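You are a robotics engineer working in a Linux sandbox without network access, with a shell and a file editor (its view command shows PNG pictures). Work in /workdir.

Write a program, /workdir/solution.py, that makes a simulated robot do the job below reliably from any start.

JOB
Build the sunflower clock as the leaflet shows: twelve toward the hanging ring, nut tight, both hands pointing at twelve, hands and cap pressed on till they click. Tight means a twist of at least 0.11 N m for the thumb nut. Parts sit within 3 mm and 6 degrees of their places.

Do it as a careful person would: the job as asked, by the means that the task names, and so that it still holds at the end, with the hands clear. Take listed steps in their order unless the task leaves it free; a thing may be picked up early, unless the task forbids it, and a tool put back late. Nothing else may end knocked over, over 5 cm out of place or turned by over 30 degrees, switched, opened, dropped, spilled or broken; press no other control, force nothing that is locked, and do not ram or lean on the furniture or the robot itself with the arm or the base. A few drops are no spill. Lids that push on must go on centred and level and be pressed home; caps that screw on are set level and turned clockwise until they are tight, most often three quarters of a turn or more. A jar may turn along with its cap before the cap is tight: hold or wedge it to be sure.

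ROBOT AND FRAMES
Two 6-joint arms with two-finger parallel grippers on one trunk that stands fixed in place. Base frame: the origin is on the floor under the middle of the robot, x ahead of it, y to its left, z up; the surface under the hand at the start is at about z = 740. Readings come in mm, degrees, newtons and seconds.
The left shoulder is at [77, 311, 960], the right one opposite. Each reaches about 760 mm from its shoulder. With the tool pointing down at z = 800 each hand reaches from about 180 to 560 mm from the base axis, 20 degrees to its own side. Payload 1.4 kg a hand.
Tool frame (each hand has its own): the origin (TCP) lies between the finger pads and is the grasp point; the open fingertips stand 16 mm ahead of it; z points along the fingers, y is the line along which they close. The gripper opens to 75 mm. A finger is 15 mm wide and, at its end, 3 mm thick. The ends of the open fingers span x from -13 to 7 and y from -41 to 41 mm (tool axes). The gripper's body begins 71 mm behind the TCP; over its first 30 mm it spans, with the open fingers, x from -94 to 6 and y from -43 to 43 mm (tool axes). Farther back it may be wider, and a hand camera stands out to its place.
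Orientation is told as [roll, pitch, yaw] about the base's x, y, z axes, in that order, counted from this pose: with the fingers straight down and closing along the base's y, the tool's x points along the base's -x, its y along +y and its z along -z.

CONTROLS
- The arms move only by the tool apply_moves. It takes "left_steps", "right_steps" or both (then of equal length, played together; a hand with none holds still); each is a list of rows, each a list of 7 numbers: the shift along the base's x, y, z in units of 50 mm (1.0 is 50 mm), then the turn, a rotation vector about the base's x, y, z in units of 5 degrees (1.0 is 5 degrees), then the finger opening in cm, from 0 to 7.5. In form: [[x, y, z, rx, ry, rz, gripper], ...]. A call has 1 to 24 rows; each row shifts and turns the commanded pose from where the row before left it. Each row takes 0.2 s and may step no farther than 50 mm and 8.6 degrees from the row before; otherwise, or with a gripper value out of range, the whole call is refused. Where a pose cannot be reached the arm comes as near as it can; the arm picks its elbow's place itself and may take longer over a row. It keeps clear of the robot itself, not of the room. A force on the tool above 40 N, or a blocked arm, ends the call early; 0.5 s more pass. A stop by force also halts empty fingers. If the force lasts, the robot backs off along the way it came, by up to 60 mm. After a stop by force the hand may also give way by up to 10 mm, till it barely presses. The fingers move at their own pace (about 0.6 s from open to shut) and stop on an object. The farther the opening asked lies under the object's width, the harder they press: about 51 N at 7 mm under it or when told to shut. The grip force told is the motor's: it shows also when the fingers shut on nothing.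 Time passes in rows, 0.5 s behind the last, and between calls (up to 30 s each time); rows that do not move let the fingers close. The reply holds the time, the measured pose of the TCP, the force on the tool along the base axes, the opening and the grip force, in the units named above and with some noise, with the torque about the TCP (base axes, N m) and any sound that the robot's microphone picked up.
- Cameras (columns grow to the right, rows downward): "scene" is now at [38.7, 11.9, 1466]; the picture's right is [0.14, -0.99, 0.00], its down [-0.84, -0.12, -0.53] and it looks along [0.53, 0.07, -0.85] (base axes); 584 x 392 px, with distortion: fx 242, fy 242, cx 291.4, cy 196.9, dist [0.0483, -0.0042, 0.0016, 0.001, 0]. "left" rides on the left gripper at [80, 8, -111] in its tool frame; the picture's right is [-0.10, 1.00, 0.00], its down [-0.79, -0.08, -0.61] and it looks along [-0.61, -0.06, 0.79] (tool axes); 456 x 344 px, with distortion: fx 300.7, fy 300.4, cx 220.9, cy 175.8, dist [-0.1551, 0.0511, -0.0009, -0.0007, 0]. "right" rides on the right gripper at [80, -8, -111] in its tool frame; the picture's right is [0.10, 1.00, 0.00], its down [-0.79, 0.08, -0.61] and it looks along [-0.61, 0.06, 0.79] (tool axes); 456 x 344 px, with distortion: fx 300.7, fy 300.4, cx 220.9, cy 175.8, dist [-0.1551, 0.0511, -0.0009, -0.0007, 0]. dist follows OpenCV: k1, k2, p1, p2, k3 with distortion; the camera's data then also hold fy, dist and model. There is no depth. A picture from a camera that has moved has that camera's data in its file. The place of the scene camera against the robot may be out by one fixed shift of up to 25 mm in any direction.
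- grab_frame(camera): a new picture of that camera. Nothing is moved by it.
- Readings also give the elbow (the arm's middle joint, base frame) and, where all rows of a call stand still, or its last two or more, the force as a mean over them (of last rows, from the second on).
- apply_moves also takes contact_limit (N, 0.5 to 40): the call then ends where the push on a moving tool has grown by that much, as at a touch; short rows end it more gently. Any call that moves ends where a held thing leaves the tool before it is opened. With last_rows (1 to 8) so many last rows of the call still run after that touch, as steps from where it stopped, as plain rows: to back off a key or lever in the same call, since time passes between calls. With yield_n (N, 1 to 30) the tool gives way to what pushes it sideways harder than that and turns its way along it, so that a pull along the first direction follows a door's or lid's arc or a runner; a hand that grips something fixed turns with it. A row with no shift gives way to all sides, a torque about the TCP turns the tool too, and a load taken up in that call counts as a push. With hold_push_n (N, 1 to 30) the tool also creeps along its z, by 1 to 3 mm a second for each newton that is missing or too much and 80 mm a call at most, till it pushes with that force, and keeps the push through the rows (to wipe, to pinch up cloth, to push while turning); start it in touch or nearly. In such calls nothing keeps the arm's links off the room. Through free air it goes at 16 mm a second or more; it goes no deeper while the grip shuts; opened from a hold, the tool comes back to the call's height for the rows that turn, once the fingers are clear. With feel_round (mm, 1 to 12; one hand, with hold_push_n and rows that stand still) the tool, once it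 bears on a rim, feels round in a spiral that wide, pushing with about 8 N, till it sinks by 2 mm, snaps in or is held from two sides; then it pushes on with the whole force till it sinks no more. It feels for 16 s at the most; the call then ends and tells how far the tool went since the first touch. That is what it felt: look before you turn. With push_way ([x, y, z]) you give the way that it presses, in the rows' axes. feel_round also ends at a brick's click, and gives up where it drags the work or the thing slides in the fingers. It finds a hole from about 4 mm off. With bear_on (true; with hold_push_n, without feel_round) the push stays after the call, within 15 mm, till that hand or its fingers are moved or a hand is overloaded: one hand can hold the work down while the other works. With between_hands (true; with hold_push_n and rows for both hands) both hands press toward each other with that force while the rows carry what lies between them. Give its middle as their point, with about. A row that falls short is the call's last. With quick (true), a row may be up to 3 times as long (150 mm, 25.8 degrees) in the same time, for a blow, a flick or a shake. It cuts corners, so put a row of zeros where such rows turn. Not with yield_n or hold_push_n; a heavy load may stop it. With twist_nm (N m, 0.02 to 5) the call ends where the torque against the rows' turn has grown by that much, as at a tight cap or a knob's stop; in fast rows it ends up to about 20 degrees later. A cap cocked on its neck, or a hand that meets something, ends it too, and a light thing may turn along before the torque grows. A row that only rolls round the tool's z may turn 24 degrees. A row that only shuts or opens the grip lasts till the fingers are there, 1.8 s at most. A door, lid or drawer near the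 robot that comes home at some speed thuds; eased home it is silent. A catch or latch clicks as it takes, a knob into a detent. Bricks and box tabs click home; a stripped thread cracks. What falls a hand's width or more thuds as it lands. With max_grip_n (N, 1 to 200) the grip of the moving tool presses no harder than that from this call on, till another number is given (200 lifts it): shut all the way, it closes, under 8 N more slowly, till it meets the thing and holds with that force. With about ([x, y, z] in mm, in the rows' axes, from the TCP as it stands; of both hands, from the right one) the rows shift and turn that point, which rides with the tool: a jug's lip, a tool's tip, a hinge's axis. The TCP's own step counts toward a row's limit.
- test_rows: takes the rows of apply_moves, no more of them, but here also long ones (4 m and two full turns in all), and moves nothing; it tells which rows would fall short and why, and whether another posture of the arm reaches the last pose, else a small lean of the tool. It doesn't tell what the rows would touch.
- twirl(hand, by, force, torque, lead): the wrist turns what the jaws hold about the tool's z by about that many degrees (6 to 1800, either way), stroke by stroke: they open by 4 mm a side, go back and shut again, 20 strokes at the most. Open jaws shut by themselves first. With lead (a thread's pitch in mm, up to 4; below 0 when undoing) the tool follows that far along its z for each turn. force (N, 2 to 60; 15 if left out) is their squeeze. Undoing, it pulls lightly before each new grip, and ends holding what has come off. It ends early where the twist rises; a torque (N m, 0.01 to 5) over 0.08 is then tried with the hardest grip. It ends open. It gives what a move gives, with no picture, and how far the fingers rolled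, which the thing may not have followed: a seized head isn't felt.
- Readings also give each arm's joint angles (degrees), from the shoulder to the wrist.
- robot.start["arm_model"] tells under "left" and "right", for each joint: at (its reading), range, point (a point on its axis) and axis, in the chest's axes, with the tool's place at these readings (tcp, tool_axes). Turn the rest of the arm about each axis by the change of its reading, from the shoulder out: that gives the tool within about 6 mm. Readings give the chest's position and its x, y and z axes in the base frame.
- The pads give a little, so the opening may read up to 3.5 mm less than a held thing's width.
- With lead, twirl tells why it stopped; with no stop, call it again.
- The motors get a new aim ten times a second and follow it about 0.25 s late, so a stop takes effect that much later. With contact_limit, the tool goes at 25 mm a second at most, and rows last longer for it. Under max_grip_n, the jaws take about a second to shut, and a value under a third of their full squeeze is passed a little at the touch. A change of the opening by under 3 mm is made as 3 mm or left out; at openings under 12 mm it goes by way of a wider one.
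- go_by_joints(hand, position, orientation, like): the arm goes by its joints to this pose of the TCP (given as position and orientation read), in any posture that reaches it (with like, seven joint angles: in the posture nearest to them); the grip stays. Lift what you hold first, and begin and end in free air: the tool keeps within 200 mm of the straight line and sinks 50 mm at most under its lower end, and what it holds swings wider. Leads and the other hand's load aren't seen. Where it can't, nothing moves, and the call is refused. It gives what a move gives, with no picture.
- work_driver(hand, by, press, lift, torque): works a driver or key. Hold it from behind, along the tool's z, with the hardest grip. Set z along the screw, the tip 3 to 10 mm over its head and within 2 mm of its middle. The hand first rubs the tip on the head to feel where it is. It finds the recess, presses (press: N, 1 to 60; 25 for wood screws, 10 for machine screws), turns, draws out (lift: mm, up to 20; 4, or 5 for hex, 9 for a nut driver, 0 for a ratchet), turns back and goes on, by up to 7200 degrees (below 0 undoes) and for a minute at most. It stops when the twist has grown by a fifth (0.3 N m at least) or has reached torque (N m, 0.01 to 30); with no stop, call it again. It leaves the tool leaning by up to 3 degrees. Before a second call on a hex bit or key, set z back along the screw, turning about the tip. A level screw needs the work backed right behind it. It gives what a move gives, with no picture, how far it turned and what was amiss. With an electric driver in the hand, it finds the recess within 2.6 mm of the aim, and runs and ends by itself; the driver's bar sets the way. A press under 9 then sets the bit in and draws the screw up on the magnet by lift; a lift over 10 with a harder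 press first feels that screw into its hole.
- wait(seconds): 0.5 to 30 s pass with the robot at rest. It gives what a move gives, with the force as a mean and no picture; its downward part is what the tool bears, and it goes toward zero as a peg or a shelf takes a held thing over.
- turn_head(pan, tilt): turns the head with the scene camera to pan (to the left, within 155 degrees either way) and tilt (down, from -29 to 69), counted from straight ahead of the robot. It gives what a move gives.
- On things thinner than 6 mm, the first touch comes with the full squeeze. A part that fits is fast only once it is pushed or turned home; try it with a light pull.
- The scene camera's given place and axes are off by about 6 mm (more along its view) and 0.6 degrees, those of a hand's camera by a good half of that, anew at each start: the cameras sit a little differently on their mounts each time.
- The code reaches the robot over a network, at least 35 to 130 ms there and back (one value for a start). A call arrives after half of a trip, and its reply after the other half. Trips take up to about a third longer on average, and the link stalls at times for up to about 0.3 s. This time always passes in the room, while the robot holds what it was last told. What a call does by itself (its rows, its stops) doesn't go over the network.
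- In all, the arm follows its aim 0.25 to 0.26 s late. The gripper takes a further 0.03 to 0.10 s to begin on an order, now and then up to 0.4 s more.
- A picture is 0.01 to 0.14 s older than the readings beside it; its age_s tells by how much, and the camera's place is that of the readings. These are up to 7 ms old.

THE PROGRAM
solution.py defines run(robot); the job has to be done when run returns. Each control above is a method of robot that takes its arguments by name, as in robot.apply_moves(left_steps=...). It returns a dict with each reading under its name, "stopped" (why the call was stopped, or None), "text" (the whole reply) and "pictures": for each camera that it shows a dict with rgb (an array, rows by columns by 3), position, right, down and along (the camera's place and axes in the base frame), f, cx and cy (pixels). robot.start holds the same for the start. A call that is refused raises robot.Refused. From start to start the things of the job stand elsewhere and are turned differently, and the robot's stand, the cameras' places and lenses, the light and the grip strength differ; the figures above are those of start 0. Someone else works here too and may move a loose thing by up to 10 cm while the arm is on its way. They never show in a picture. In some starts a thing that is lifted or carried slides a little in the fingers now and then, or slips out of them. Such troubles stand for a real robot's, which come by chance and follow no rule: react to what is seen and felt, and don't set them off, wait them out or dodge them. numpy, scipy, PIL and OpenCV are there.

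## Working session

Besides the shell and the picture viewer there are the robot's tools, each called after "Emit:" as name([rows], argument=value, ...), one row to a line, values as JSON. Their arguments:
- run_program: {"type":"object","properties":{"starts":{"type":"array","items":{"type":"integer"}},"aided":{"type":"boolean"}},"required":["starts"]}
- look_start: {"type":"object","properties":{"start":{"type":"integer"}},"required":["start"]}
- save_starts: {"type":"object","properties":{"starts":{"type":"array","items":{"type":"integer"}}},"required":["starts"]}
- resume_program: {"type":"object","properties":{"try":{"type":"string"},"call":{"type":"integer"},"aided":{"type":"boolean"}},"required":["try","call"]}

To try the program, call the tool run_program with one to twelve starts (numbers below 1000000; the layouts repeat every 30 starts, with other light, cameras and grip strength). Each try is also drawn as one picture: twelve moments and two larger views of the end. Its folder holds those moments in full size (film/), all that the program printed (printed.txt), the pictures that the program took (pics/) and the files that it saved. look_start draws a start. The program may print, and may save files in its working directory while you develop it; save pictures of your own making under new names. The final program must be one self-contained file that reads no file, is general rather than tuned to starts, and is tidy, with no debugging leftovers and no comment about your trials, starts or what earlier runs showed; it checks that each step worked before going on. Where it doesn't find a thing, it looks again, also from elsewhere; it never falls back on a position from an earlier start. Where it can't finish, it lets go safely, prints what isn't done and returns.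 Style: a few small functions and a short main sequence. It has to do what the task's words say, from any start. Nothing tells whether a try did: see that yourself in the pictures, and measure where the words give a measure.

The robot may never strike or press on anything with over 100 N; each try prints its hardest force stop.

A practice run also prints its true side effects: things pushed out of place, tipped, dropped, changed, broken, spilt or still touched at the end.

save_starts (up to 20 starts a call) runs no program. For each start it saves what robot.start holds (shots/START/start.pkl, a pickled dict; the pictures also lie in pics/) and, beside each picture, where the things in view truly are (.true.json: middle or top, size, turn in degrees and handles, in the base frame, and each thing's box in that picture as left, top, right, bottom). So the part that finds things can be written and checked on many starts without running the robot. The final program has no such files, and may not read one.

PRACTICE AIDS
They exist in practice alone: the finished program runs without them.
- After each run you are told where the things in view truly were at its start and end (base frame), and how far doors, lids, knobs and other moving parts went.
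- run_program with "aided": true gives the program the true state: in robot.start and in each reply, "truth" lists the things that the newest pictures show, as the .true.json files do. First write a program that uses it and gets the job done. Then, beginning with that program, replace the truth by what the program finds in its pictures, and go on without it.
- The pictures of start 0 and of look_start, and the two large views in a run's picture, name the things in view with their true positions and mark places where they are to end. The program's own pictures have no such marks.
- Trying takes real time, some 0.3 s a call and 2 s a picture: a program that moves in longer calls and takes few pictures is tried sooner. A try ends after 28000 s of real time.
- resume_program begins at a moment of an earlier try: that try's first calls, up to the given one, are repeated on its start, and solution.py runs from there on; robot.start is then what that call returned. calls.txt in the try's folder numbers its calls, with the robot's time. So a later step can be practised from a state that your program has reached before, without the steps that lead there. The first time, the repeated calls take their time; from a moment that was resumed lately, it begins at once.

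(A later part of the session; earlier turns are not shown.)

```bash
cd /workdir; cat dev/build.py dev/ed.py dev/say.sh dev/hi.sh dev/traces.py dev/shim.py dev/mock.py dev/st.py
```

```text
"""build.py lib|dev|final|<name> [try call]   (resume from the last mark at that call)"""
import sys,glob,pickle,base64,zlib
mode=sys.argv[1]
src=''.join(open(f).read() for f in sorted(glob.glob('/workdir/src/*.py')))
shim=open('/workdir/dev/shim.py').read()
open('/workdir/dev/lib.py','w').write(src+shim)
if mode=='lib': sys.exit()
if mode!='final':
    src+='\n'+shim
    if mode!='dev': src+='\n'+open(f'/workdir/dev/{mode}.py').read()
    src+='\n'+open('/workdir/dev/traces.py').read()
    if len(sys.argv)>2:
        d=(glob.glob(f'/workdir/runs/{sys.argv[2]}') or glob.glob(f'/workdir/runs/{sys.argv[2]}*'))[0]
        marks=[m for m in pickle.load(open(d+'/log.pkl','rb'))['marks'] if m[0]==int(sys.argv[3])]
        print('resume',d,[m[1] for m in marks])
        src+=f"\nRESUME = zlib.decompress(base64.b64decode({base64.b64encode(zlib.compress(marks[-1][2]))!r}))\n"
open('/workdir/solution.py','w').write(src)
compile(src,'solution.py','exec')
def sub(path, old, new):
    path='/workdir/src/'+{'a':'a_geometry','b':'b_shapes','c':'c_vision','d':'d_arm','e':'e_bench','f':'f_steps'}[path]+'.py'
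    s=open(path).read()
    assert s.count(old)==1, (path, old, s.count(old))
    open(path,'w').write(s.replace(old,new))
def cut(path, start, end, new):
    """replace from the start marker up to (not including) the end marker; end None = to the end"""
    path='/workdir/src/'+{'a':'a_geometry','b':'b_shapes','c':'c_vision','d':'d_arm','e':'e_bench','f':'f_steps'}[path]+'.py'
    s=open(path).read()
    assert s.count(start)==1, (path, start, s.count(start))
    i=s.index(start); j=len(s) if end is None else s.index(end,i+1)
    open(path,'w').write(s[:i]+new+s[j:])
#!/bin/bash
# say.sh try [from-call] [width] [to-call]
d=/workdir/runs/$1; [ -d $d ] || d=$(ls -d /workdir/runs/$1* | head -1)
awk -v n=${2:-0} -v m=${4:-999999} '/^\[/{k=substr($1,2)+0} k>=n && k<=m' $d/say.txt | cut -c1-${3:-200}
#!/bin/bash
# hi.sh try [from] [to] [width]: the main lines only
./say.sh $1 ${2:-0} ${4:-170} ${3:-999999} | grep -v "  edge\|  errors\|\]   clock \|  sight \|  hold \|lower ->\|\] insert\|\] approach\|\] lift\|\] mount\|  mount \|\] set_down\|picked at\|\] fetch\|\] free_hand\|   stroke\|   push"

ret = lambda r, pre, *a, **k: say("  ->", brief(r))
for _n in "centre_clock set_petal set_face set_nut tighten_nut press_on shift_clock fetch set_down drag approach insert lift free_hand".split():
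    trace(None, _n)
trace(None, "close_in", ret, before=False, mark=False)
trace(None, "mount")
trace(None, "misfit", lambda r, pre, b, arm, th, seat: say("  misfit", th.part.name, gap(b.clock.pose @ seat, r[0]), r[1], r[2], "share", NOW["share"], true_gap(th, b, seat)), before=False, mark=False)
trace(None, "stroke", lambda r, pre, b, arm, a, e, h: say("   stroke", e, "Tz", arm.twist, "lag", arm.aim - arm.joints, "w", arm.width, "F", arm.force, "grip", NOW["reply"].get(arm.side + "_finger_force"), "tip", carry(inv(b.clock.pose) @ arm.pose, TIP), "head", heading(b.clock.pose), [(t["centre"], t["yaw"], t["tilt"]) for t in NOW["truth"] if t["name"] == "thumb nut"]), before=False, mark=False)
trace(Arm, "push", lambda r, pre, arm, f, *a: say("   push", f, arm.clicked, "z", arm.held and (arm.pose @ arm.hold)[2, 3] - STAR, "lag", arm.aim - arm.joints, "F", arm.force), before=False, mark=False)
trace(Arm, "press", lambda r, pre, arm, f, *a: say("   press", f, arm.clicked, "z", arm.held and (arm.pose @ arm.hold)[2, 3] - STAR, "F", arm.force), before=False, mark=False)
trace(Bench, "read_dial", lambda r, pre, b, arm: say("  dial", r, "clock", pp(b.clock.pose)), before=False, mark=False)
trace(Bench, "gather")
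_tighten = tighten_nut
def tighten_nut(b):
    NOW["quiet"] = 1
    try:
        return _tighten(b)
    finally:
        NOW["quiet"] = 0
trace(None, "pick", lambda r, pre, b, th, arm, tool: say("  picked at", carry(inv(th.pose) @ arm.pose, TIP), "w", arm.width, "F", arm.force), before=False, mark=False)
trace(Bench, "sight_clock", lambda r, pre, b, arm, *a, **k: NOW.get("quiet") or say("  clock", pp(b.clock.pose), "d", gap(pre["clock"], b.clock.pose), "tilt", tilt(b.clock.pose), "share", NOW["share"], true_near(b.clock, b.clock.pose)), before=False, mark=False)
trace(Bench, "learn_errors", lambda r, pre, b, arm, *a, **k: say("  errors", arm.errors, "clock", pp(b.clock.pose), "tilt", tilt(b.clock.pose)), before=False, mark=False)
trace(Bench, "sight", lambda r, pre, b, arm, th: say("  sight", brief(th), NOW["share"]), before=False, mark=False)
_lower = lower
def lower(*a, **k):
    NOW["quiet"] = 1
    try:
        r = _lower(*a, **k)
        say("  lower ->", r)
        return r
    finally:
        NOW["quiet"] = 0
trace(Bench, "sight_hold", lambda r, pre, b, arm, *a, **k: say("  hold", np.r_[arm.hold[:3, 3]], "d", gap(pre["holds"][b.arms.index(arm)], arm.hold), "share", NOW["share"], "at", pp(arm.pose @ arm.hold), "tilt", tilt(arm.pose @ arm.hold), true_near(arm.held, arm.pose @ arm.hold)), before=False, mark=False)
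trace(Bench, "locate", lambda r, pre, b, arm, th: say("  located", brief(th), "tilt", tilt(th.pose), true_near(th, th.pose)), before=False, mark=False)
trace(Bench, "survey", lambda r, pre, b, *a: say("survey missing", [p.name for p in LOOSE if b.missing(p)], "tray", pp(b.tray), "clock", pp(b.clock.pose), *[brief(t) for t in b.loose]), before=False, mark=False)
trace(Arm, "find_fingers", lambda r, pre, arm: say("  mount", gap(arm.told_mount, arm.mount), NOW["share"]), before=False, mark=False)
trace(Arm, "edge", lambda r, pre, arm, point, shift, turn=0: say("     edge", np.array2string(shift, precision=2), turn * 1.0, "z", carry(arm.pose, point)[2] - STAR, "sh", NOW["share"], "lag", arm.aim - arm.joints, "F", arm.force), before=False, mark=False)
_run = run


def run(robot):
    robot = Spy(robot)
    t0 = time.time()
    try:
        if "main" in globals():
            main(restore(RESUME, robot) if RESUME else Bench(robot))
        else:
            if RESUME:
                Bench.__init__ = lambda self, robot: (vars(self).update(vars(restore(RESUME, robot))), NOW.update(bench=self))[0]
                Bench.calibrate = lambda self: None
            _run(robot)
    except Exception:
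        say(traceback.format_exc())
        print(traceback.format_exc()[-700:])
    finally:
        if NOW["bench"] and NOW["bench"].clock.pose is not None:
            MARKS.append((NOW["n"], "end", state(NOW["bench"])))
        dump()
        print("calls", NOW["n"], "sim", NOW["t"], "real", round(time.time() - t0), "cpu", round(time.process_time()))


# ---------------------------------------------------------------- development shim
import pickle, time, os, traceback, base64, zlib
np.set_printoptions(precision=1, suppress=True, linewidth=200)
LOG, FITS, MARKS = [], [], []
NOW = {"t": 0.0, "n": 0, "pic": 0, "truth": [], "bench": None, "loud": True}
ALL_PARTS = {p.name: p for p in (BACK, PETAL, FACE, NUT, HOUR, MINUTE, CAP)}
ALL_PARTS.update(side=CAP_ON_SIDE, top=CAP_ON_TOP)
part_key = lambda p: next(k for k, v in ALL_PARTS.items() if v is p)
RESUME = None
TRUE_NAMES = {"petal": "wooden petal", "face": "seed face", "cap": "end cap"}


def shape_name(shape):
    for k, v in globals().items():
        if v is shape:
            return k
    for w in range(-3, 80):
        if fingers(w) is shape:
            return f"fingers({w})"


class Spy:
    def __init__(self, robot):
        self.real, self.start, self.Refused = robot, robot.start, robot.Refused

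    def __getattr__(self, name):
        if name.startswith("__") or name == "real":

        def call(**kw):
            r = getattr(self.real, name)(**kw)
            NOW["n"] += 1
            NOW["t"] = r.get("t", NOW["t"])
            NOW["reply"] = r
            if r.get("pictures"):
                NOW["pic"] = NOW["n"]
                NOW["truth"] = r.get("truth", [])
            b = NOW["bench"]
            LOG.append((NOW["n"], name, kw, {k: v for k, v in r.items() if k != "pictures"},
                        b and [(a.aim.copy(), a.errors.copy()) for a in b.arms]))
            extra = [l for l in r["text"].split("\n") if l and not l.startswith(("left_", "right_", "chest", "head", "t:")) and "joints allow" not in l and "stops so far" not in l]
            if extra and name != "grab_frame":
                say("   >>", name, " | ".join(extra)[:300])
            return r
        return call


def say(*a):
    line = " ".join(str(x) for x in [f"[{NOW['n']} {NOW['t']:.0f}s]", *[round(float(x), 2) if isinstance(x, (float, np.floating)) else x for x in a]])
    with open("say.txt", "a") as f:
        f.write(line + "\n")


def pp(P):
    return np.r_[P[:3, 3], heading(P)]


def true_near(thing, pose):
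    t = [t for t in NOW["truth"] if t["name"] == TRUE_NAMES.get(thing.part.name, thing.part.name)]
    if not t:
        return ""
    t = min(t, key=lambda t: norm(np.array(t["centre"]) - pose[:3, 3]))
    return f"true {t['centre']} {t['yaw']} tilt {t['tilt']}"


def true_gap(thing, b, seat):
    """true offset of the part's middle from where the seat would put it, in the seat's axes"""
    c = [t for t in NOW["truth"] if t["name"] == "clock back"]
    t = [t for t in NOW["truth"] if t["name"] == TRUE_NAMES.get(thing.part.name, thing.part.name)]
    if not c or not t:
        return ""
    goal = frame((*c[0]["centre"][:2], STAR), c[0]["yaw"] + 90) @ frame((-12, 0, 0)) @ seat
    t = min(t, key=lambda t: norm(np.array(t["centre"]) - goal[:3, 3]))
    mid = (thing.part.shape.points.max(0) + thing.part.shape.points.min(0)) / 2
    return f"TRUE {carry(inv(goal), t['centre']) - mid} yaw {wrap(t['yaw'] + (0 if thing.part is PETAL else 90) - heading(goal)):.0f} tilt {t['tilt']}"


def state(b):
    things = [b.clock, *b.loose, *b.mounted]
    idx = lambda t: ([i for i, u in enumerate(things) if u is t] + [None])[0]
    return pickle.dumps(dict(
        bench={k: v for k, v in vars(b).items() if k not in ("robot", "arms", "clock", "loose", "mounted", "gone")},
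        things=[{**vars(t), "part": part_key(t.part)} for t in things], nloose=len(b.loose),
        arms=[{**{k: v for k, v in vars(a).items() if k not in ("robot", "picture")}, "held": idx(a.held)} for a in b.arms], n=NOW["n"], t=NOW["t"]))


def restore(blob, robot):
    d = pickle.loads(blob)
    b = Bench.__new__(Bench)
    vars(b).update(d["bench"], robot=robot, gone=[])
    things = []
    for t in d["things"]:
        th = Thing(ALL_PARTS[t["part"]], t["pose"])
        vars(th).update({k: v for k, v in t.items() if k != "part"})
        things.append(th)
    b.clock, b.loose, b.mounted = things[0], things[1:1 + d["nloose"]], things[1 + d["nloose"]:]
    for t in b.mounted:
        t.pose = next((s for s in SLOTS if np.allclose(s, t.pose)), t.pose)
    b.arms = []
    for a in d["arms"]:
        arm = Arm.__new__(Arm)
        vars(arm).update(a, robot=robot, picture=None, held=None if a["held"] is None else things[a["held"]])
        b.arms.append(arm)
    NOW["n"], NOW["t"], NOW["bench"] = d["n"], d["t"], b
    return b


def dump():
    pickle.dump(dict(log=LOG, fits=FITS, marks=MARKS), open("log.pkl", "wb"))


def brief(x):
    if isinstance(x, Thing):
        return f"{part_key(x.part)}{pp(x.pose)}"
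    if isinstance(x, Arm):
        return x.side[0].upper()
    if isinstance(x, Part):
        return x.name
    if isinstance(x, Plan):
        return f"{x.kind} {x.arm.side[0].upper()} tool{pp(x.tool @ FLIP)} lean {tilt(x.tool @ FLIP):.0f} to{pp(x.target)}"
    if isinstance(x, np.ndarray):
        return str(pp(x) if x.shape == (4, 4) else x)
    if isinstance(x, (tuple, list)):
        return "(" + " ".join(brief(y) for y in x) + ")"
    if isinstance(x, (float, np.floating)):
        return f"{x:.2f}"
    if isinstance(x, Bench) or callable(x):
        return ""
    return str(x)


def trace(owner, name, after=None, before=True, mark=True):
    ns = globals() if owner is None else None
    f = ns.get(name) if ns else getattr(owner, name, None)
    if f is None:
        return

    @functools.wraps(f)
    def g(*a, **k):
        if mark and NOW["bench"] and NOW["bench"].clock.pose is not None:
            MARKS.append((NOW["n"], name, state(NOW["bench"])))
        if before:
            say(name, *[brief(x) for x in a])
        pre = NOW["bench"] and dict(clock=NOW["bench"].clock.pose, holds=[x.hold for x in NOW["bench"].arms])
        try:
            r = f(*a, **k)
        except Missed as e:
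            if not getattr(e, "told", 0):
                say("  MISSED in", name, e)
                e.told = 1
            raise
        if after:
            after(r, pre, *a, **k)
        return r
    if ns:
        ns[name] = g
    else:
        setattr(owner, name, g)


_fit = fit


def fit(views, shape, guess, slack, reaches=(12, 8, 5, 3, 2, 2), axes=np.eye(4)):
    pose, share = _fit(views, shape, guess, slack, reaches, axes)
    FITS.append(dict(n=NOW["pic"], views=[(getattr(v, "number", None), v.pose.copy(), [(shape_name(s), p.copy()) for s, p in v.things]) for v in views],
                     shape=shape_name(shape), guess=guess.copy(), slack=slack, reaches=reaches, axes=axes, pose=pose, share=share))
    NOW["share"] = share
    return pose, share


_fit_round = fit_round


def fit_round(*a, **k):
    r = _fit_round(*a, **k)
    NOW["share"] = r[1]
    FITS.append({**next(f for f in FITS[::-1] if f["pose"] is r[0]), "chosen": 1})
    return r


_view = View.__init__


def _view_init(self, *a, **k):
    _view(self, *a, **k)
    self.number = NOW["pic"]


View.__init__ = _view_init
_bench = Bench.__init__


def _bench_init(self, robot):
    _bench(self, robot)
    NOW["bench"] = self


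Bench.__init__ = _bench_init
import sys;sys.path.insert(0,'/workdir/dev')
from ts import *
PARTS={'wooden petal':PETAL,'seed face':FACE,'thumb nut':NUT,'end cap':CAP,'hour hand':HOUR,'minute hand':MINUTE}
def bench_of(s):
    class R: start=pickle.load(open(f'/workdir/shots/{s}/start.pkl','rb'))
    b=Bench(R);T=truth(s);seen=[]
    c=[t for t in T if t['name']=='clock back'][0];b.clock.pose=frame((*c['centre'][:2],STAR),c['yaw']+90)@frame((-12,0,0))
    tr=[t for t in T if 'board' in t['name']];b.tray=frame((*tr[0]['centre'][:2],BOARD)) if tr else level(b.clock.pose,BOARD)
    for t in T:
        if t['name'] in PARTS:
            p=PARTS[t['name']];yaw=t['yaw']+(90 if p in(FACE,HOUR,MINUTE) else 0);h=p.shape.points[:,2].max()
            P=frame(t['centre'],yaw)@frame(({HOUR.name:-15.5,MINUTE.name:-25.5}.get(p.name,0),0,-h/2))
            if t.get('tilt',0)>3:
                r=b.relief();best=None
                for a in range(0,360,15):
                    Q=frame(t['centre'])@frame(yaw=a)@frame(pitch=t['tilt'])@frame(yaw=yaw-a)@frame((0,0,-h/2));m=carry(Q,p.shape.marks[:,:3]);pen=(Relief([(TRAY,b.tray)]).under(m)-m[:,2]).max()
                    if best is None or pen<best[0]: best=pen,Q
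                if p is PETAL: P=best[1]
            b.loose.append(Thing(p,P))
    return b
if __name__=='__main__':
  for s in map(int,sys.argv[1:] or range(30)):
    b=bench_of(s);o=[];t0=time.time()
    def do(th,goal,aside=False):
        txt=th.part.name[:3]
        for _ in range(4):
            p=plan(b,th,goal,aside)
            if p is None:
                try: p=plan_drag(b,th)
                except Missed: txt+=f' FAIL{th.pose[:2,3]}';break
                txt+=f' D{apart(th.pose,p.target):.0f}'
            txt+=f" {p.arm.side[0]}{tilt(p.tool@FLIP):.0f}";th.pose=p.target
            if p.kind=='set' or aside and p.kind=='move': break
        else: txt+=' FAIL'
        o.append(txt)
    def slot_for(th,clock):
        side=min(SIDES,key=lambda s:norm(shoulder(s)-th.pose[:3,3]));az=bearing(clock[:3,3]-shoulder(side))
        free=[S for S in SLOTS if not any(m.pose is S for m in b.mounted)]
        off=[wrap(heading(clock@S)+180-az) for S in free]
        k=min(range(len(free)),key=lambda k:SIDES[side]*off[k] if abs(off[k])<85 else 100+abs(off[k]))
        return free[k],off[k]
    W=frame(b.work_spot,heading(b.clock.pose))
    for th in list(b.loose):
        pts=carry(th.pose,th.part.shape.points)[:,:2]
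        if norm(pts-W[:2,3],axis=1).min()<150 or min(norm(pts-w,axis=1).min() for w in np.linspace(b.clock.pose[:2,3],W[:2,3],6))<100:
            do(th,W@slot_for(th,W)[0] if th.part is PETAL else raised(W,10),True);o[-1]='*'+o[-1]
    do(b.clock,W)
    for th in sorted([t for t in b.loose if t.part is PETAL],key=lambda t:norm(t.pose[:3,3]-shoulder('left')) if t.pose[1,3]>10 else 0):
        S,off=slot_for(th,b.clock.pose)
        if abs(off)>85: do(b.clock,b.clock.pose@frame(yaw=-np.clip(off,-110,110)));S,off=slot_for(th,b.clock.pose)
        do(th,b.clock.pose@S);b.loose.remove(th);th.pose=S;b.mounted.append(th)
    for p,z in((FACE,10),(NUT,28),(HOUR,38.7),(MINUTE,50),(CAP,59)):
        for th in [t for t in b.loose if t.part is p]:
            do(th,raised(b.clock.pose,z+(3 if p is CAP else 0)));b.loose.remove(th);th.pose=frame((0,0,z));b.mounted.append(th)
    print(s,round(time.time()-t0),'|'.join(o).replace('pet ','p '),round(heading(b.clock.pose)))
import sys;sys.path.insert(0,'/workdir/dev')
from fits import *
def bench_at(t,n=None,name=None):
    M=load(t)['marks']
    m=[m for m in M if (n is None or m[0]==n) and (name is None or m[1]==name)][-1]
    return restore(m[2],None)
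```

```bash
cd /workdir/dev; ./hi.sh 032_start6 1000 | tail -n 60 | cut -c1-200; cat fits.py
```

```text
[1074 1729s]    >> apply_moves stopped in row 6 (left hand): the held thing left the tool; the commanded pose is now the measured one
[1074 1729s]   MISSED in stroke the left arm was stopped: stopped in row 6 (left hand): the held thing left the tool; the commanded pose is now the measured one
[1078 1735s] tighten_nut 
[1081 1740s]   located clock back[426.   28.8 772.4  95.5] tilt 0.1 true [425.0, 43.0, 794.0] 6.0 tilt 0
[1093 1762s]    >> apply_moves stopped in row 7 (left hand): the held thing left the tool; the commanded pose is now the measured one
[1093 1762s]   MISSED in stroke the left arm was stopped: stopped in row 7 (left hand): the held thing left the tool; the commanded pose is now the measured one
[1097 1768s] tighten_nut 
[1100 1772s]   located clock back[387.   36.6 770.5  54.2] tilt 4.28 true [392.0, 43.0, 793.0] -36.0 tilt 6
[1110 1790s]    >> apply_moves stopped in row 6 (left hand): the held thing left the tool; the commanded pose is now the measured one
[1110 1790s]   MISSED in stroke the left arm was stopped: stopped in row 6 (left hand): the held thing left the tool; the commanded pose is now the measured one
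[1114 1795s] tighten_nut 
[1117 1800s]   located clock back[351.1  41.8 769.2  30.6] tilt 1.95 true [363.0, 46.0, 791.0] -59.0 tilt 4
[1131 1824s]    >> apply_moves stopped in row 5 (left hand): the held thing left the tool; the commanded pose is now the measured one
[1131 1824s]   MISSED in stroke the left arm was stopped: stopped in row 5 (left hand): the held thing left the tool; the commanded pose is now the measured one
[1135 1829s] tighten_nut 
[1138 1832s]   located clock back[323.9  65.6 769.    3.8] tilt 2.15 true [337.0, 61.0, 791.0] -86.0 tilt 4
[1163 1871s]    >> apply_moves stopped in row 6 (left hand): the held thing left the tool; the commanded pose is now the measured one
[1163 1871s]   MISSED in stroke the left arm was stopped: stopped in row 6 (left hand): the held thing left the tool; the commanded pose is now the measured one
"""fits.py try [n ...|a-b] [shape=NAME] [s=2] [cols=3] [crop=0] : overlay of the last fit(s) in each picture"""
import sys,glob;sys.path.insert(0,'/workdir/dev')
from util import *
import lib
from lib import *
def run_dir(t): return (glob.glob(f'/workdir/runs/{t}') or glob.glob(f'/workdir/runs/{t}*'))[0]
def load(t): return pickle.load(open(run_dir(t)+'/log.pkl','rb'))
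_g={}
def pic_file(t,number):
    d=run_dir(t);L=_g.setdefault(t,None) or load(t);_g[t]=L
    ns=[l[0] for l in L['log'] if l[1]=='grab_frame']
    fs=sorted(glob.glob(f'{d}/pics/*.png'),key=lambda f:int(f.split('/')[-1].split('_')[0]))[-len(ns):]
    return fs[ns.index(number)]
def view_of(t,number,pose,things):
    d=run_dir(t);L=_g.setdefault(t,None) or load(t);_g[t]=L
    f=pic_file(t,number);cam=f[:-4].split('_')[-1];p=loadpic(f)
    if cam=='scene' or not L['marks']: g=white_balance(p)
    else: g=[a for a in pickle.loads(L['marks'][-1][2])['arms'] if a['side']==cam][0]['gains']
    return View(p,g,pose,[(eval(s),P) for s,P in things])
if __name__=='__main__':
    t=sys.argv[1];opt=dict(s='2',cols='3',crop='0',shape='',all='');ns=[]
    for a in sys.argv[2:]:
        if '=' in a: k,v=a.split('=');opt[k]=v
        elif '-' in a: ns+=range(int(a.split('-')[0]),int(a.split('-')[1])+1)
        else: ns.append(int(a))
    F=[f for f in load(t)['fits'] if (not ns or f['n'] in ns) and opt['shape'] in f['shape']]
    if not opt['all']:
        best={}
        for f in F:
            k=f['n'],f['shape']
            if k not in best or f['share']>best[k]['share'] or 'chosen' in f: best[k]=f
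        F=list(best.values())
    ims=[]
    for f in F:
        v=view_of(t,*f['views'][0]);im=draw(v,eval(f['shape']),f['pose'],float(opt['s']),crop=int(opt['crop']))
        if v.rgb.shape[0]==344: im=im[::-1,::-1].copy()
        cv2.putText(im,f"{f['n']} {f['shape']} {f['share']:.2f}",(4,16),0,.55,(255,0,255),2);ims.append(im)
    sheet(ims,int(opt['cols']));print(len(ims))
```

```bash
cd /workdir/dev; ./say.sh 032_start6 0 260 1095 | grep -n "set_face" | head -3;  ./say.sh 032_start6 880 260 1095 | grep -v "  edge" | head -80
```

```text
476:[795 1363s] set_face 
[881 1460s]   clock [454.9   7.2 775.  109.3] d [ 0.3 -1.1  1.7 -0.1  0.1 -0. ] tilt 0.25 share 0.89 true [451.0, 21.0, 794.0] 19.0 tilt 0
[881 1460s] tighten_nut 
[884 1466s]   errors [ 0.2  0.2  0.2 -0.3  0.6 -4.5 -0.7  0.1 -0.5] clock [455.5   7.1 774.4 109.1] tilt 0.25
[884 1466s]   located clock back[455.5   7.1 774.4 109.1] tilt 0.25 true [451.0, 21.0, 794.0] 19.0 tilt 0
[887 1475s]    stroke 100 Tz -0.08 lag [ 0.4 -1.9  0.3  0.6 -0.6  1.3] w 43.6 F [ 3.1 -2.6 -1.6] grip 0.0 tip [ 0.7  6.1 30.4] head 109.06 [([455.0, 9.0, 814.0], -132.0, 0)]
[890 1479s]    stroke 62 Tz 0.06 lag [ 0.2  1.1 -0.3 -2.2 -0.5 -1.3] w 26.4 F [-3.3  1.6  1.1] grip 30.6 tip [-1.6  4.6 34.2] head 109.54 [([455.0, 9.0, 814.0], -132.0, 0)]
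[892 1481s]    stroke 24 Tz 0.09 lag [-0.1  0.9 -0.1 -2.5 -0.4 -1.5] w 26.4 F [-6.3  5.   0.5] grip 30.4 tip [-0.1  3.8 33.4] head 109.22 [([456.0, 9.0, 819.0], -169.0, 0)]
[894 1484s]    stroke -14 Tz 0.1 lag [-0.4 -1.5  0.6 -0.1 -0.9 -1.3] w 26.4 F [ 4.6 -3.3 -0.9] grip 30.9 tip [ 4.   1.6 32.7] head 109.13 [([456.0, 9.0, 817.0], 153.0, 1)]
[896 1486s]    stroke -52 Tz 0.11 lag [-0.5 -1.6  0.4  0.7 -1.3 -1.4] w 26.4 F [ 4.2 -2.9 -1.3] grip 30.5 tip [ 3.8 -1.5 30.7] head 108.81 [([454.0, 10.0, 815.0], 115.0, 1)]
[898 1488s]    stroke -90 Tz 0.1 lag [-0.5 -1.6  0.3  1.4 -1.2 -1.4] w 26.4 F [ 7.5 -5.1 -1.8] grip 30.4 tip [ 1.9 -3.4 30.4] head 108.76 [([454.0, 9.0, 814.0], 77.0, 0)]
[902 1496s]    stroke 100 Tz -0.08 lag [ 0.5 -1.8 -0.   0.6 -0.9  1.2] w 44.6 F [ 2.7 -3.5 -1.9] grip 0.1 tip [ 1.7  7.  29.8] head 108.66 [([453.0, 9.0, 814.0], 39.0, 0)]
[905 1500s]    stroke 62 Tz 0.1 lag [ 0.2  1.2 -1.6 -1.6 -0.8 -1.6] w 26.7 F [-8.8  6.5  0.4] grip 43.3 tip [ 1.8  6.5 29.2] head 109.24 [([453.0, 9.0, 814.0], 39.0, 0)]
[907 1502s]    stroke 24 Tz 0.06 lag [ 0.1  1.  -1.1 -1.9 -1.  -1.7] w 26.7 F [-1.5 -0.1 -0.6] grip 43.1 tip [ 1.6  5.3 29.6] head 107.73 [([451.0, 12.0, 814.0], 2.0, 0)]
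[909 1504s]    stroke -14 Tz 0.11 lag [-0.2 -1.5  0.1  0.6 -1.5 -1.5] w 26.7 F [ 6.  -4.6  0. ] grip 42.8 tip [ 3.7  1.4 30.5] head 107.75 [([452.0, 12.0, 814.0], -35.0, 0)]
[911 1506s]    stroke -52 Tz 0.09 lag [-0.3 -1.5 -0.2  1.4 -1.7 -1.2] w 26.7 F [ 5.2 -3.5 -0.2] grip 42.7 tip [ 3.8 -1.7 29.4] head 107.55 [([452.0, 12.0, 814.0], -73.0, 0)]
[913 1508s]    stroke -90 Tz 0.07 lag [-0.4 -1.4 -0.3  1.9 -1.5 -1.4] w 26.7 F [ 8.9 -5.4  0. ] grip 43.1 tip [ 2.4 -3.3 29.8] head 107.63 [([452.0, 12.0, 814.0], -111.0, 0)]
[917 1516s]    stroke 100 Tz -0.06 lag [ 0.4 -1.7 -0.2  0.8 -0.7  1.4] w 43.6 F [ 2.6 -2.9 -2.9] grip 0.0 tip [ 1.7  7.  29.8] head 107.36 [([452.0, 12.0, 813.0], -148.0, 0)]
[920 1520s]    stroke 62 Tz 0.11 lag [ 0.1  1.2 -1.5 -1.8 -1.1 -1.3] w 27.1 F [-2.1  1.6  0. ] grip 43.7 tip [ 3.3  5.1 29.8] head 107.92 [([451.0, 12.0, 813.0], -148.0, 0)]
[922 1522s]    stroke 24 Tz 0.1 lag [-0.1  1.3 -1.9 -1.3 -0.8 -1.5] w 27.1 F [-6.6  5.3 -0.7] grip 43.8 tip [ 3.5  5.  28.6] head 105.67 [([450.0, 15.0, 814.0], 174.0, 1)]
[924 1524s]    stroke -14 Tz 0.09 lag [-0.3 -1.2 -0.3  1.  -1.4 -1.6] w 27.1 F [ 9.4 -6.5 -0.7] grip 44.3 tip [ 3.7  1.1 31.1] head 104.31 [([450.0, 17.0, 813.0], 137.0, 0)]
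[926 1526s]    stroke -52 Tz 0.08 lag [-0.4 -1.6 -0.1  1.5 -1.5 -1.5] w 27.1 F [ 8.8 -6.2 -0.1] grip 44.1 tip [ 2.8 -1.5 29.2] head 104.15 [([450.0, 17.0, 813.0], 99.0, 0)]
[928 1528s]    stroke -90 Tz 0.09 lag [-0.4 -1.5 -0.2  1.9 -1.3 -1.6] w 27.1 F [ 8.1 -4.  -0.4] grip 44.3 tip [ 1.8 -2.6 29.6] head 104.24 [([450.0, 17.0, 813.0], 62.0, 0)]
[932 1536s]    stroke 100 Tz -0.06 lag [ 0.5 -1.4 -0.1  0.8 -0.7  1.2] w 43.9 F [ 3.  -2.1 -1.6] grip 0.1 tip [-0.1  6.7 32.3] head 103.7 [([450.0, 17.0, 813.0], 24.0, 0)]
[935 1540s]    stroke 62 Tz 0.11 lag [ 0.2  1.5 -1.6 -1.4 -0.5 -1.3] w 26.4 F [-6.5  4.6 -0.5] grip 38.9 tip [-0.3  6.4 31.3] head 104.09 [([450.0, 17.0, 813.0], 24.0, 0)]
[937 1542s]    stroke 24 Tz 0.1 lag [ 0.1  1.4 -1.2 -2.1 -0.8 -1.7] w 26.4 F [ 0.  -0.7  0.5] grip 38.3 tip [ 1.6  5.9 32.4] head 103.71 [([449.0, 17.0, 812.0], -15.0, 0)]
[939 1544s]    stroke -14 Tz 0.11 lag [-0.1  1.5  0.7 -0.1 -1.4 -1.4] w 26.4 F [ 4.8 -3.8  5.5] grip 38.1 tip [ 3.8  2.6 31.5] head 103.47 [([449.0, 17.0, 812.0], -53.0, 0)]
[941 1547s]    stroke -52 Tz 0.1 lag [-0.6 -1.  -0.2  1.4 -1.  -1.4] w 26.4 F [ 5.4 -1.9 -0.1] grip 38.6 tip [ 3.1 -2.1 33.1] head 103.08 [([449.0, 17.0, 812.0], -91.0, 0)]
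[943 1549s]    stroke -90 Tz 0.07 lag [-0.6 -0.8 -0.7  2.1 -1.  -1.3] w 26.4 F [ 3.8 -2.2 -1. ] grip 38.4 tip [ 2.2 -2.8 32.1] head 103.45 [([449.0, 17.0, 812.0], -129.0, 0)]
[947 1557s]    stroke 100 Tz -0.08 lag [ 0.4 -1.3 -0.5  1.  -0.7  1.4] w 44.6 F [ 5.1 -4.6 -1.3] grip 0.0 tip [ 0.9  6.8 31.5] head 102.43 [([448.0, 16.0, 812.0], -167.0, 0)]
[950 1561s]    stroke 62 Tz 0.1 lag [ 0.2  1.6 -2.  -1.2 -0.4 -1.2] w 26.4 F [-7.2  4.9 -0.3] grip 39.1 tip [ 0.3  7.1 30.4] head 102.56 [([448.0, 16.0, 812.0], -167.0, 0)]
[952 1563s]    stroke 24 Tz 0.1 lag [-0.   1.4 -1.6 -1.2 -0.6 -1.5] w 26.4 F [-1.9  1.7  0.6] grip 38.9 tip [ 0.4  4.3 31. ] head 102.04 [([444.0, 18.0, 812.0], 156.0, 0)]
[954 1565s]    stroke -14 Tz 0.14 lag [-0.3  1.3 -1.3  0.3 -1.1 -1.5] w 26.4 F [-1.8  2.4  1. ] grip 38.7 tip [ 2.6  1.6 31. ] head 101.85 [([444.0, 18.0, 812.0], 119.0, 0)]
[956 1568s]    stroke -52 Tz 0.11 lag [-0.5 -0.9 -0.8  2.  -1.1 -1.7] w 26.4 F [ 8.2 -4.1 -0.3] grip 38.4 tip [ 2.3 -1.1 31.7] head 101.8 [([444.0, 18.0, 811.0], 81.0, 0)]
[958 1570s]    stroke -90 Tz 0.08 lag [-0.6 -1.1 -0.5  2.1 -0.8 -1.5] w 26.4 F [ 5.1 -3.3  0. ] grip 38.6 tip [ 1.6 -2.3 31. ] head 101.85 [([444.0, 18.0, 811.0], 44.0, 0)]
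[962 1578s]    stroke 100 Tz -0.08 lag [ 0.5 -1.1 -0.9  1.  -0.7  0.8] w 44.6 F [ 3.2 -2.2 -1.5] grip 0.1 tip [ 0.9  8.2 31.5] head 101.73 [([444.0, 18.0, 811.0], 6.0, 0)]
[965 1582s]    stroke 62 Tz 0.09 lag [ 0.3  1.9 -2.2 -1.5 -0.9 -1.5] w 27.1 F [-5.9  4.2 -0.6] grip 48.8 tip [ 1.5  7.9 31.6] head 102.44 [([444.0, 18.0, 811.0], 6.0, 0)]
[967 1584s]    stroke 24 Tz 0.11 lag [-0.1  1.5 -1.5 -1.8 -0.6 -1.5] w 27.1 F [ 0.5 -0.4  0.7] grip 48.8 tip [ 2.   5.5 31.5] head 99.99 [([442.0, 20.0, 812.0], -33.0, 1)]
[969 1586s]    stroke -14 Tz 0.11 lag [-0.3  1.3 -1.2 -0.2 -1.2 -1.6] w 27.1 F [-1.1  1.9  0.8] grip 48.3 tip [ 4.3  2.9 31.5] head 98.99 [([442.0, 22.0, 811.0], -70.0, 0)]
[971 1588s]    stroke -52 Tz 0.08 lag [-0.5 -1.1 -0.1  1.  -1.4 -1.7] w 27.1 F [ 9.  -4.4  0.1] grip 48.6 tip [ 4.7 -1.  32.8] head 98.99 [([442.0, 21.0, 811.0], -107.0, 0)]
[973 1590s]    stroke -90 Tz 0.1 lag [-0.6 -1.1 -0.2  1.7 -1.3 -1.5] w 27.1 F [ 7.8 -4.6 -0.2] grip 48.1 tip [ 3.1 -3.2 32. ] head 98.92 [([442.0, 21.0, 810.0], -145.0, 0)]
[977 1599s]    stroke 100 Tz -0.04 lag [ 0.5 -1.2 -0.7  1.  -0.7  1.3] w 43.9 F [ 3.3 -4.1 -2.5] grip 0.0 tip [ 0.6  7.9 31.6] head 98.88 [([442.0, 21.0, 811.0], 177.0, 0)]
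[980 1602s]    stroke 62 Tz 0.16 lag [ 0.3  2.1 -2.8 -0.8 -0.5 -1.5] w 26.7 F [-7.1  4.8  0. ] grip 42.9 tip [ 0.3  8.4 30.7] head 99.5 [([442.0, 21.0, 810.0], 177.0, 0)]
[982 1604s]    stroke 24 Tz 0.08 lag [-0.2  1.5 -1.5 -1.7 -0.7 -1.6] w 26.7 F [-0.4 -0.8  1.2] grip 43.0 tip [ 2.4  4.9 31.5] head 98.47 [([439.0, 23.0, 810.0], 138.0, 0)]
[984 1606s]    stroke -14 Tz 0.12 lag [-0.3  1.4 -1.3 -0.1 -1.3 -1.6] w 26.7 F [-0.7  0.3  2.2] grip 43.0 tip [ 4.2  2.9 31.5] head 96.5 [([441.0, 25.0, 810.0], 101.0, 0)]
[986 1608s]    stroke -52 Tz 0.09 lag [-0.6 -0.7 -0.8  1.9 -1.3 -1.6] w 26.7 F [ 7.4 -3.7  0.3] grip 42.9 tip [ 4.4 -1.3 32.3] head 96.37 [([441.0, 25.0, 810.0], 63.0, 0)]
[988 1610s]    stroke -90 Tz 0.12 lag [-0.6 -0.9 -0.8  2.3 -1.3 -1.5] w 26.7 F [ 5.3 -2.8 -1. ] grip 42.9 tip [ 3.4 -2.9 31.5] head 96.51 [([440.0, 25.0, 810.0], 25.0, 0)]
[992 1618s]    stroke 100 Tz -0.06 lag [ 0.5 -1.1 -0.7  0.9 -0.7  1.4] w 43.6 F [ 4.4 -3.1 -1.9] grip 0.0 tip [ 0.5  8.  32.4] head 96.14 [([440.0, 24.0, 810.0], -13.0, 1)]
[995 1623s]    stroke 62 Tz 0.11 lag [ 0.2  2.  -2.5 -0.9 -0.5 -1.5] w 26.4 F [-5.6  3.1 -0.3] grip 30.6 tip [-0.3  7.6 31.5] head 96.16 [([440.0, 24.0, 810.0], -13.0, 0)]
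[997 1625s]    stroke 24 Tz 0.11 lag [ 0.1  1.4 -1.2 -1.9 -0.8 -1.5] w 26.4 F [ 1.8 -2.   1.2] grip 30.4 tip [ 0.   5.1 32.6] head 95.72 [([437.0, 25.0, 809.0], -50.0, 0)]
[999 1627s]    stroke -14 Tz 0.07 lag [-0.2  1.4 -1.2 -0.  -1.2 -1.5] w 26.4 F [0.6 0.  1.7] grip 30.3 tip [ 2.9  2.6 32.2] head 95.53 [([437.0, 25.0, 809.0], -88.0, 0)]
[1001 1629s]    stroke -52 Tz 0.09 lag [-0.6 -0.5 -1.1  2.2 -0.9 -1.5] w 26.4 F [ 7.5 -2.8 -0.4] grip 30.7 tip [ 3.2 -1.1 33.1] head 95.33 [([437.0, 25.0, 809.0], -125.0, 0)]
[1003 1631s]    stroke -90 Tz 0.13 lag [-0.5 -0.7 -1.   2.4 -1.  -1.3] w 26.4 F [ 6.3 -2.4  0.2] grip 30.3 tip [ 2.3 -2.2 32.3] head 95.5 [([437.0, 25.0, 809.0], -163.0, 0)]
[1007 1639s]    stroke 100 Tz -0.05 lag [ 0.6 -1.  -0.2  0.6 -0.8  1.2] w 44.6 F [ 3.6 -3.5 -1.2] grip 0.1 tip [-1.4  7.2 35.1] head 95.45 [([437.0, 25.0, 809.0], 159.0, 0)]
[1010 1643s]    stroke 62 Tz 0.11 lag [ 0.3  2.2 -2.3 -1.3 -0.6 -1.6] w 26.7 F [-8.5  4.8 -0.5] grip 38.0 tip [-0.8  7.7 34. ] head 96.16 [([437.0, 25.0, 809.0], 159.0, 0)]
[1012 1645s]    stroke 24 Tz 0.12 lag [ 0.1  1.8 -1.3 -2.3 -0.6 -1.5] w 26.7 F [-1.7  0.   1.7] grip 38.3 tip [ 0.7  7.  35.2] head 95.59 [([435.0, 26.0, 809.0], 122.0, 0)]
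[1014 1647s]    stroke -14 Tz 0.09 lag [-0.2  1.8 -1.2 -0.6 -1.2 -1.6] w 26.7 F [ 1.3 -1.3  3.6] grip 38.5 tip [ 4.1  3.7 35. ] head 95.31 [([435.0, 26.0, 808.0], 84.0, 0)]
[1016 1649s]    stroke -52 Tz 0.12 lag [-0.7 -0.2 -0.9  1.6 -1.2 -1.7] w 26.7 F [ 9.  -3.4  0.3] grip 38.2 tip [ 4.7 -1.1 35.7] head 95.05 [([435.0, 26.0, 808.0], 46.0, 0)]
[1018 1652s]    stroke -90 Tz 0.11 lag [-0.7 -0.5 -0.7  2.  -1.2 -1.5] w 26.7 F [ 5.2 -2.2 -0.8] grip 38.3 tip [ 3.5 -3.4 35. ] head 95.17 [([435.0, 26.0, 808.0], 9.0, 0)]
[1022 1660s]    stroke 100 Tz -0.08 lag [ 0.5 -0.8 -0.6  0.6 -0.9  1. ] w 43.6 F [ 0.4 -1.8 -1.9] grip 0.2 tip [ 0.4  7.7 35. ] head 95.09 [([434.0, 26.0, 808.0], -29.0, 0)]
[1025 1663s]    stroke 62 Tz 0.12 lag [ 0.3  1.9 -1.6 -1.9 -0.7 -1.5] w 26.7 F [-7.5  5.6  0.5] grip 39.3 tip [-0.4  7.2 34.2] head 95.74 [([435.0, 26.0, 808.0], -29.0, 0)]
[1027 1665s]    stroke 24 Tz 0.13 lag [ 0.2  1.6 -0.8 -2.6 -1.  -1.3] w 26.7 F [ 1.6 -1.6  3.3] grip 40.0 tip [ 0.7  6.  34.9] head 95.7 [([432.0, 27.0, 808.0], -67.0, 0)]
[1029 1667s]    stroke -14 Tz 0.1 lag [-0.2  2.1 -0.1  0.3 -1.3 -1.6] w 26.7 F [ 5.1 -3.7  7.1] grip 39.2 tip [ 3.8  2.8 34.4] head 95.43 [([432.0, 27.0, 808.0], -105.0, 0)]
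[1031 1670s]    stroke -52 Tz 0.13 lag [-0.5 -0.5 -0.4  1.2 -1.4 -1.4] w 26.7 F [ 5.4 -2.3  1.3] grip 38.9 tip [ 4.3 -1.  35.8] head 95.06 [([433.0, 27.0, 807.0], -142.0, 0)]
[1033 1672s]    stroke -90 Tz 0.1 lag [-0.5 -0.7 -0.3  1.6 -1.4 -1.5] w 26.7 F [ 7.5 -3.7  0.2] grip 39.1 tip [ 3.  -3.3 35. ] head 95.21 [([432.0, 27.0, 807.0], 180.0, 0)]
[1037 1680s]    stroke 100 Tz -0.08 lag [ 0.5 -0.9 -0.3  0.4 -0.9  1. ] w 43.9 F [ 3.6 -2.8 -0.9] grip 0.1 tip [ 0.1  7.4 35.1] head 95.19 [([432.0, 28.0, 807.0], 142.0, 1)]
[1040 1684s]    stroke 62 Tz 0.08 lag [ 0.2  2.3 -2.4 -1.3 -0.6 -1.5] w 26.1 F [-7.7  4.5 -0.4] grip 30.2 tip [ 0.1  7.4 34.1] head 95.81 [([433.0, 27.0, 807.0], 142.0, 0)]
[1042 1686s]    stroke 24 Tz 0.08 lag [ 0.1  1.8 -1.2 -2.2 -0.9 -1.3] w 26.1 F [-0.1 -0.5  1.9] grip 29.2 tip [ 0.7  5.5 35.1] head 95.39 [([430.0, 29.0, 807.0], 102.0, 1)]
[1044 1688s]    stroke -14 Tz 0.11 lag [-0.2  1.7 -1.2 -0.3 -1.3 -1.6] w 26.1 F [-0.5  0.3  1.9] grip 29.4 tip [ 3.3  2.9 34.4] head 95.13 [([430.0, 28.0, 807.0], 64.0, 0)]
[1046 1690s]    stroke -52 Tz 0.11 lag [-0.5 -0.4 -0.7  1.3 -1.4 -1.3] w 26.1 F [ 6.6 -3.2  0. ] grip 29.2 tip [ 4.8 -0.7 35.3] head 94.82 [([431.0, 28.0, 807.0], 27.0, 0)]
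[1048 1692s]    stroke -90 Tz 0.06 lag [-0.6 -0.7 -0.4  1.7 -1.2 -1.3] w 26.1 F [ 6.4 -4.   0.2] grip 29.0 tip [ 3.  -2.9 34.6] head 94.94 [([430.0, 28.0, 807.0], -11.0, 1)]
[1052 1700s]    stroke 100 Tz -0.03 lag [ 0.7 -0.9 -0.5  0.7 -1.1  0.9] w 44.2 F [ 4.7 -4.  -1. ] grip 0.1 tip [-0.7  8.  34.4] head 94.92 [([430.0, 29.0, 806.0], -49.0, 1)]
[1055 1704s]    stroke 62 Tz 0.07 lag [ 0.4  2.1 -2.2 -1.4 -0.8 -1.7] w 26.4 F [-6.2  3.1  0.5] grip 30.5 tip [-0.7  8.1 33.3] head 95.53 [([431.0, 28.0, 806.0], -50.0, 0)]
[1057 1707s]    stroke 24 Tz 0.09 lag [ 0.1  1.8 -1.3 -2.3 -0.7 -1.5] w 26.4 F [-1.6  0.7  1.2] grip 30.5 tip [ 1.2  6.9 34.4] head 95.95 [([429.0, 29.0, 806.0], -86.0, 0)]
[1059 1709s]    stroke -14 Tz 0.11 lag [-0.3  1.7 -1.2 -0.5 -1.3 -1.6] w 26.4 F [ 2.5 -1.4  3.8] grip 30.2 tip [ 4.5  3.2 34.4] head 95.66 [([429.0, 29.0, 806.0], -124.0, 0)]
[1061 1711s]    stroke -52 Tz 0.11 lag [-0.6 -0.2 -1.1  1.7 -1.5 -1.6] w 26.4 F [ 7.5 -2.6  0.7] grip 30.6 tip [ 5.4 -0.6 35.1] head 95.38 [([429.0, 29.0, 806.0], -161.0, 0)]
[1063 1713s]    stroke -90 Tz 0.1 lag [-0.6 -0.4 -0.9  2.2 -1.5 -1.4] w 26.4 F [ 5.9 -2.5 -0.5] grip 29.9 tip [ 3.8 -3.2 34.2] head 95.48 [([428.0, 30.0, 806.0], 162.0, 1)]
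[1067 1721s]    stroke 100 Tz -0.07 lag [ 0.6 -0.8 -0.5  0.7 -1.1  1.1] w 44.6 F [ 2.4 -2.  -1.6] grip 0.6 tip [ 0.1  7.5 35. ] head 95.48 [([428.0, 30.0, 806.0], 124.0, 1)]
[1070 1725s]    stroke 62 Tz 0.12 lag [ 0.3  2.2 -2.2 -1.3 -0.7 -1.7] w 26.1 F [-7.4  4.4 -0.4] grip 30.4 tip [-0.6  7.2 34.3] head 96.16 [([429.0, 29.0, 806.0], 124.0, 0)]
[1072 1727s]    stroke 24 Tz 0.25 lag [-0.2  1.9 -1.3 -2.  -0.3 -2.1] w 26.1 F [ 0.6 -1.3  3.4] grip 30.9 tip [ 0.2  4.8 35.9] head 95.84 [([426.0, 31.0, 805.0], 101.0, 0)]
[1074 1729s]    >> apply_moves stopped in row 6 (left hand): the held thing left the tool; the commanded pose is now the measured one
```

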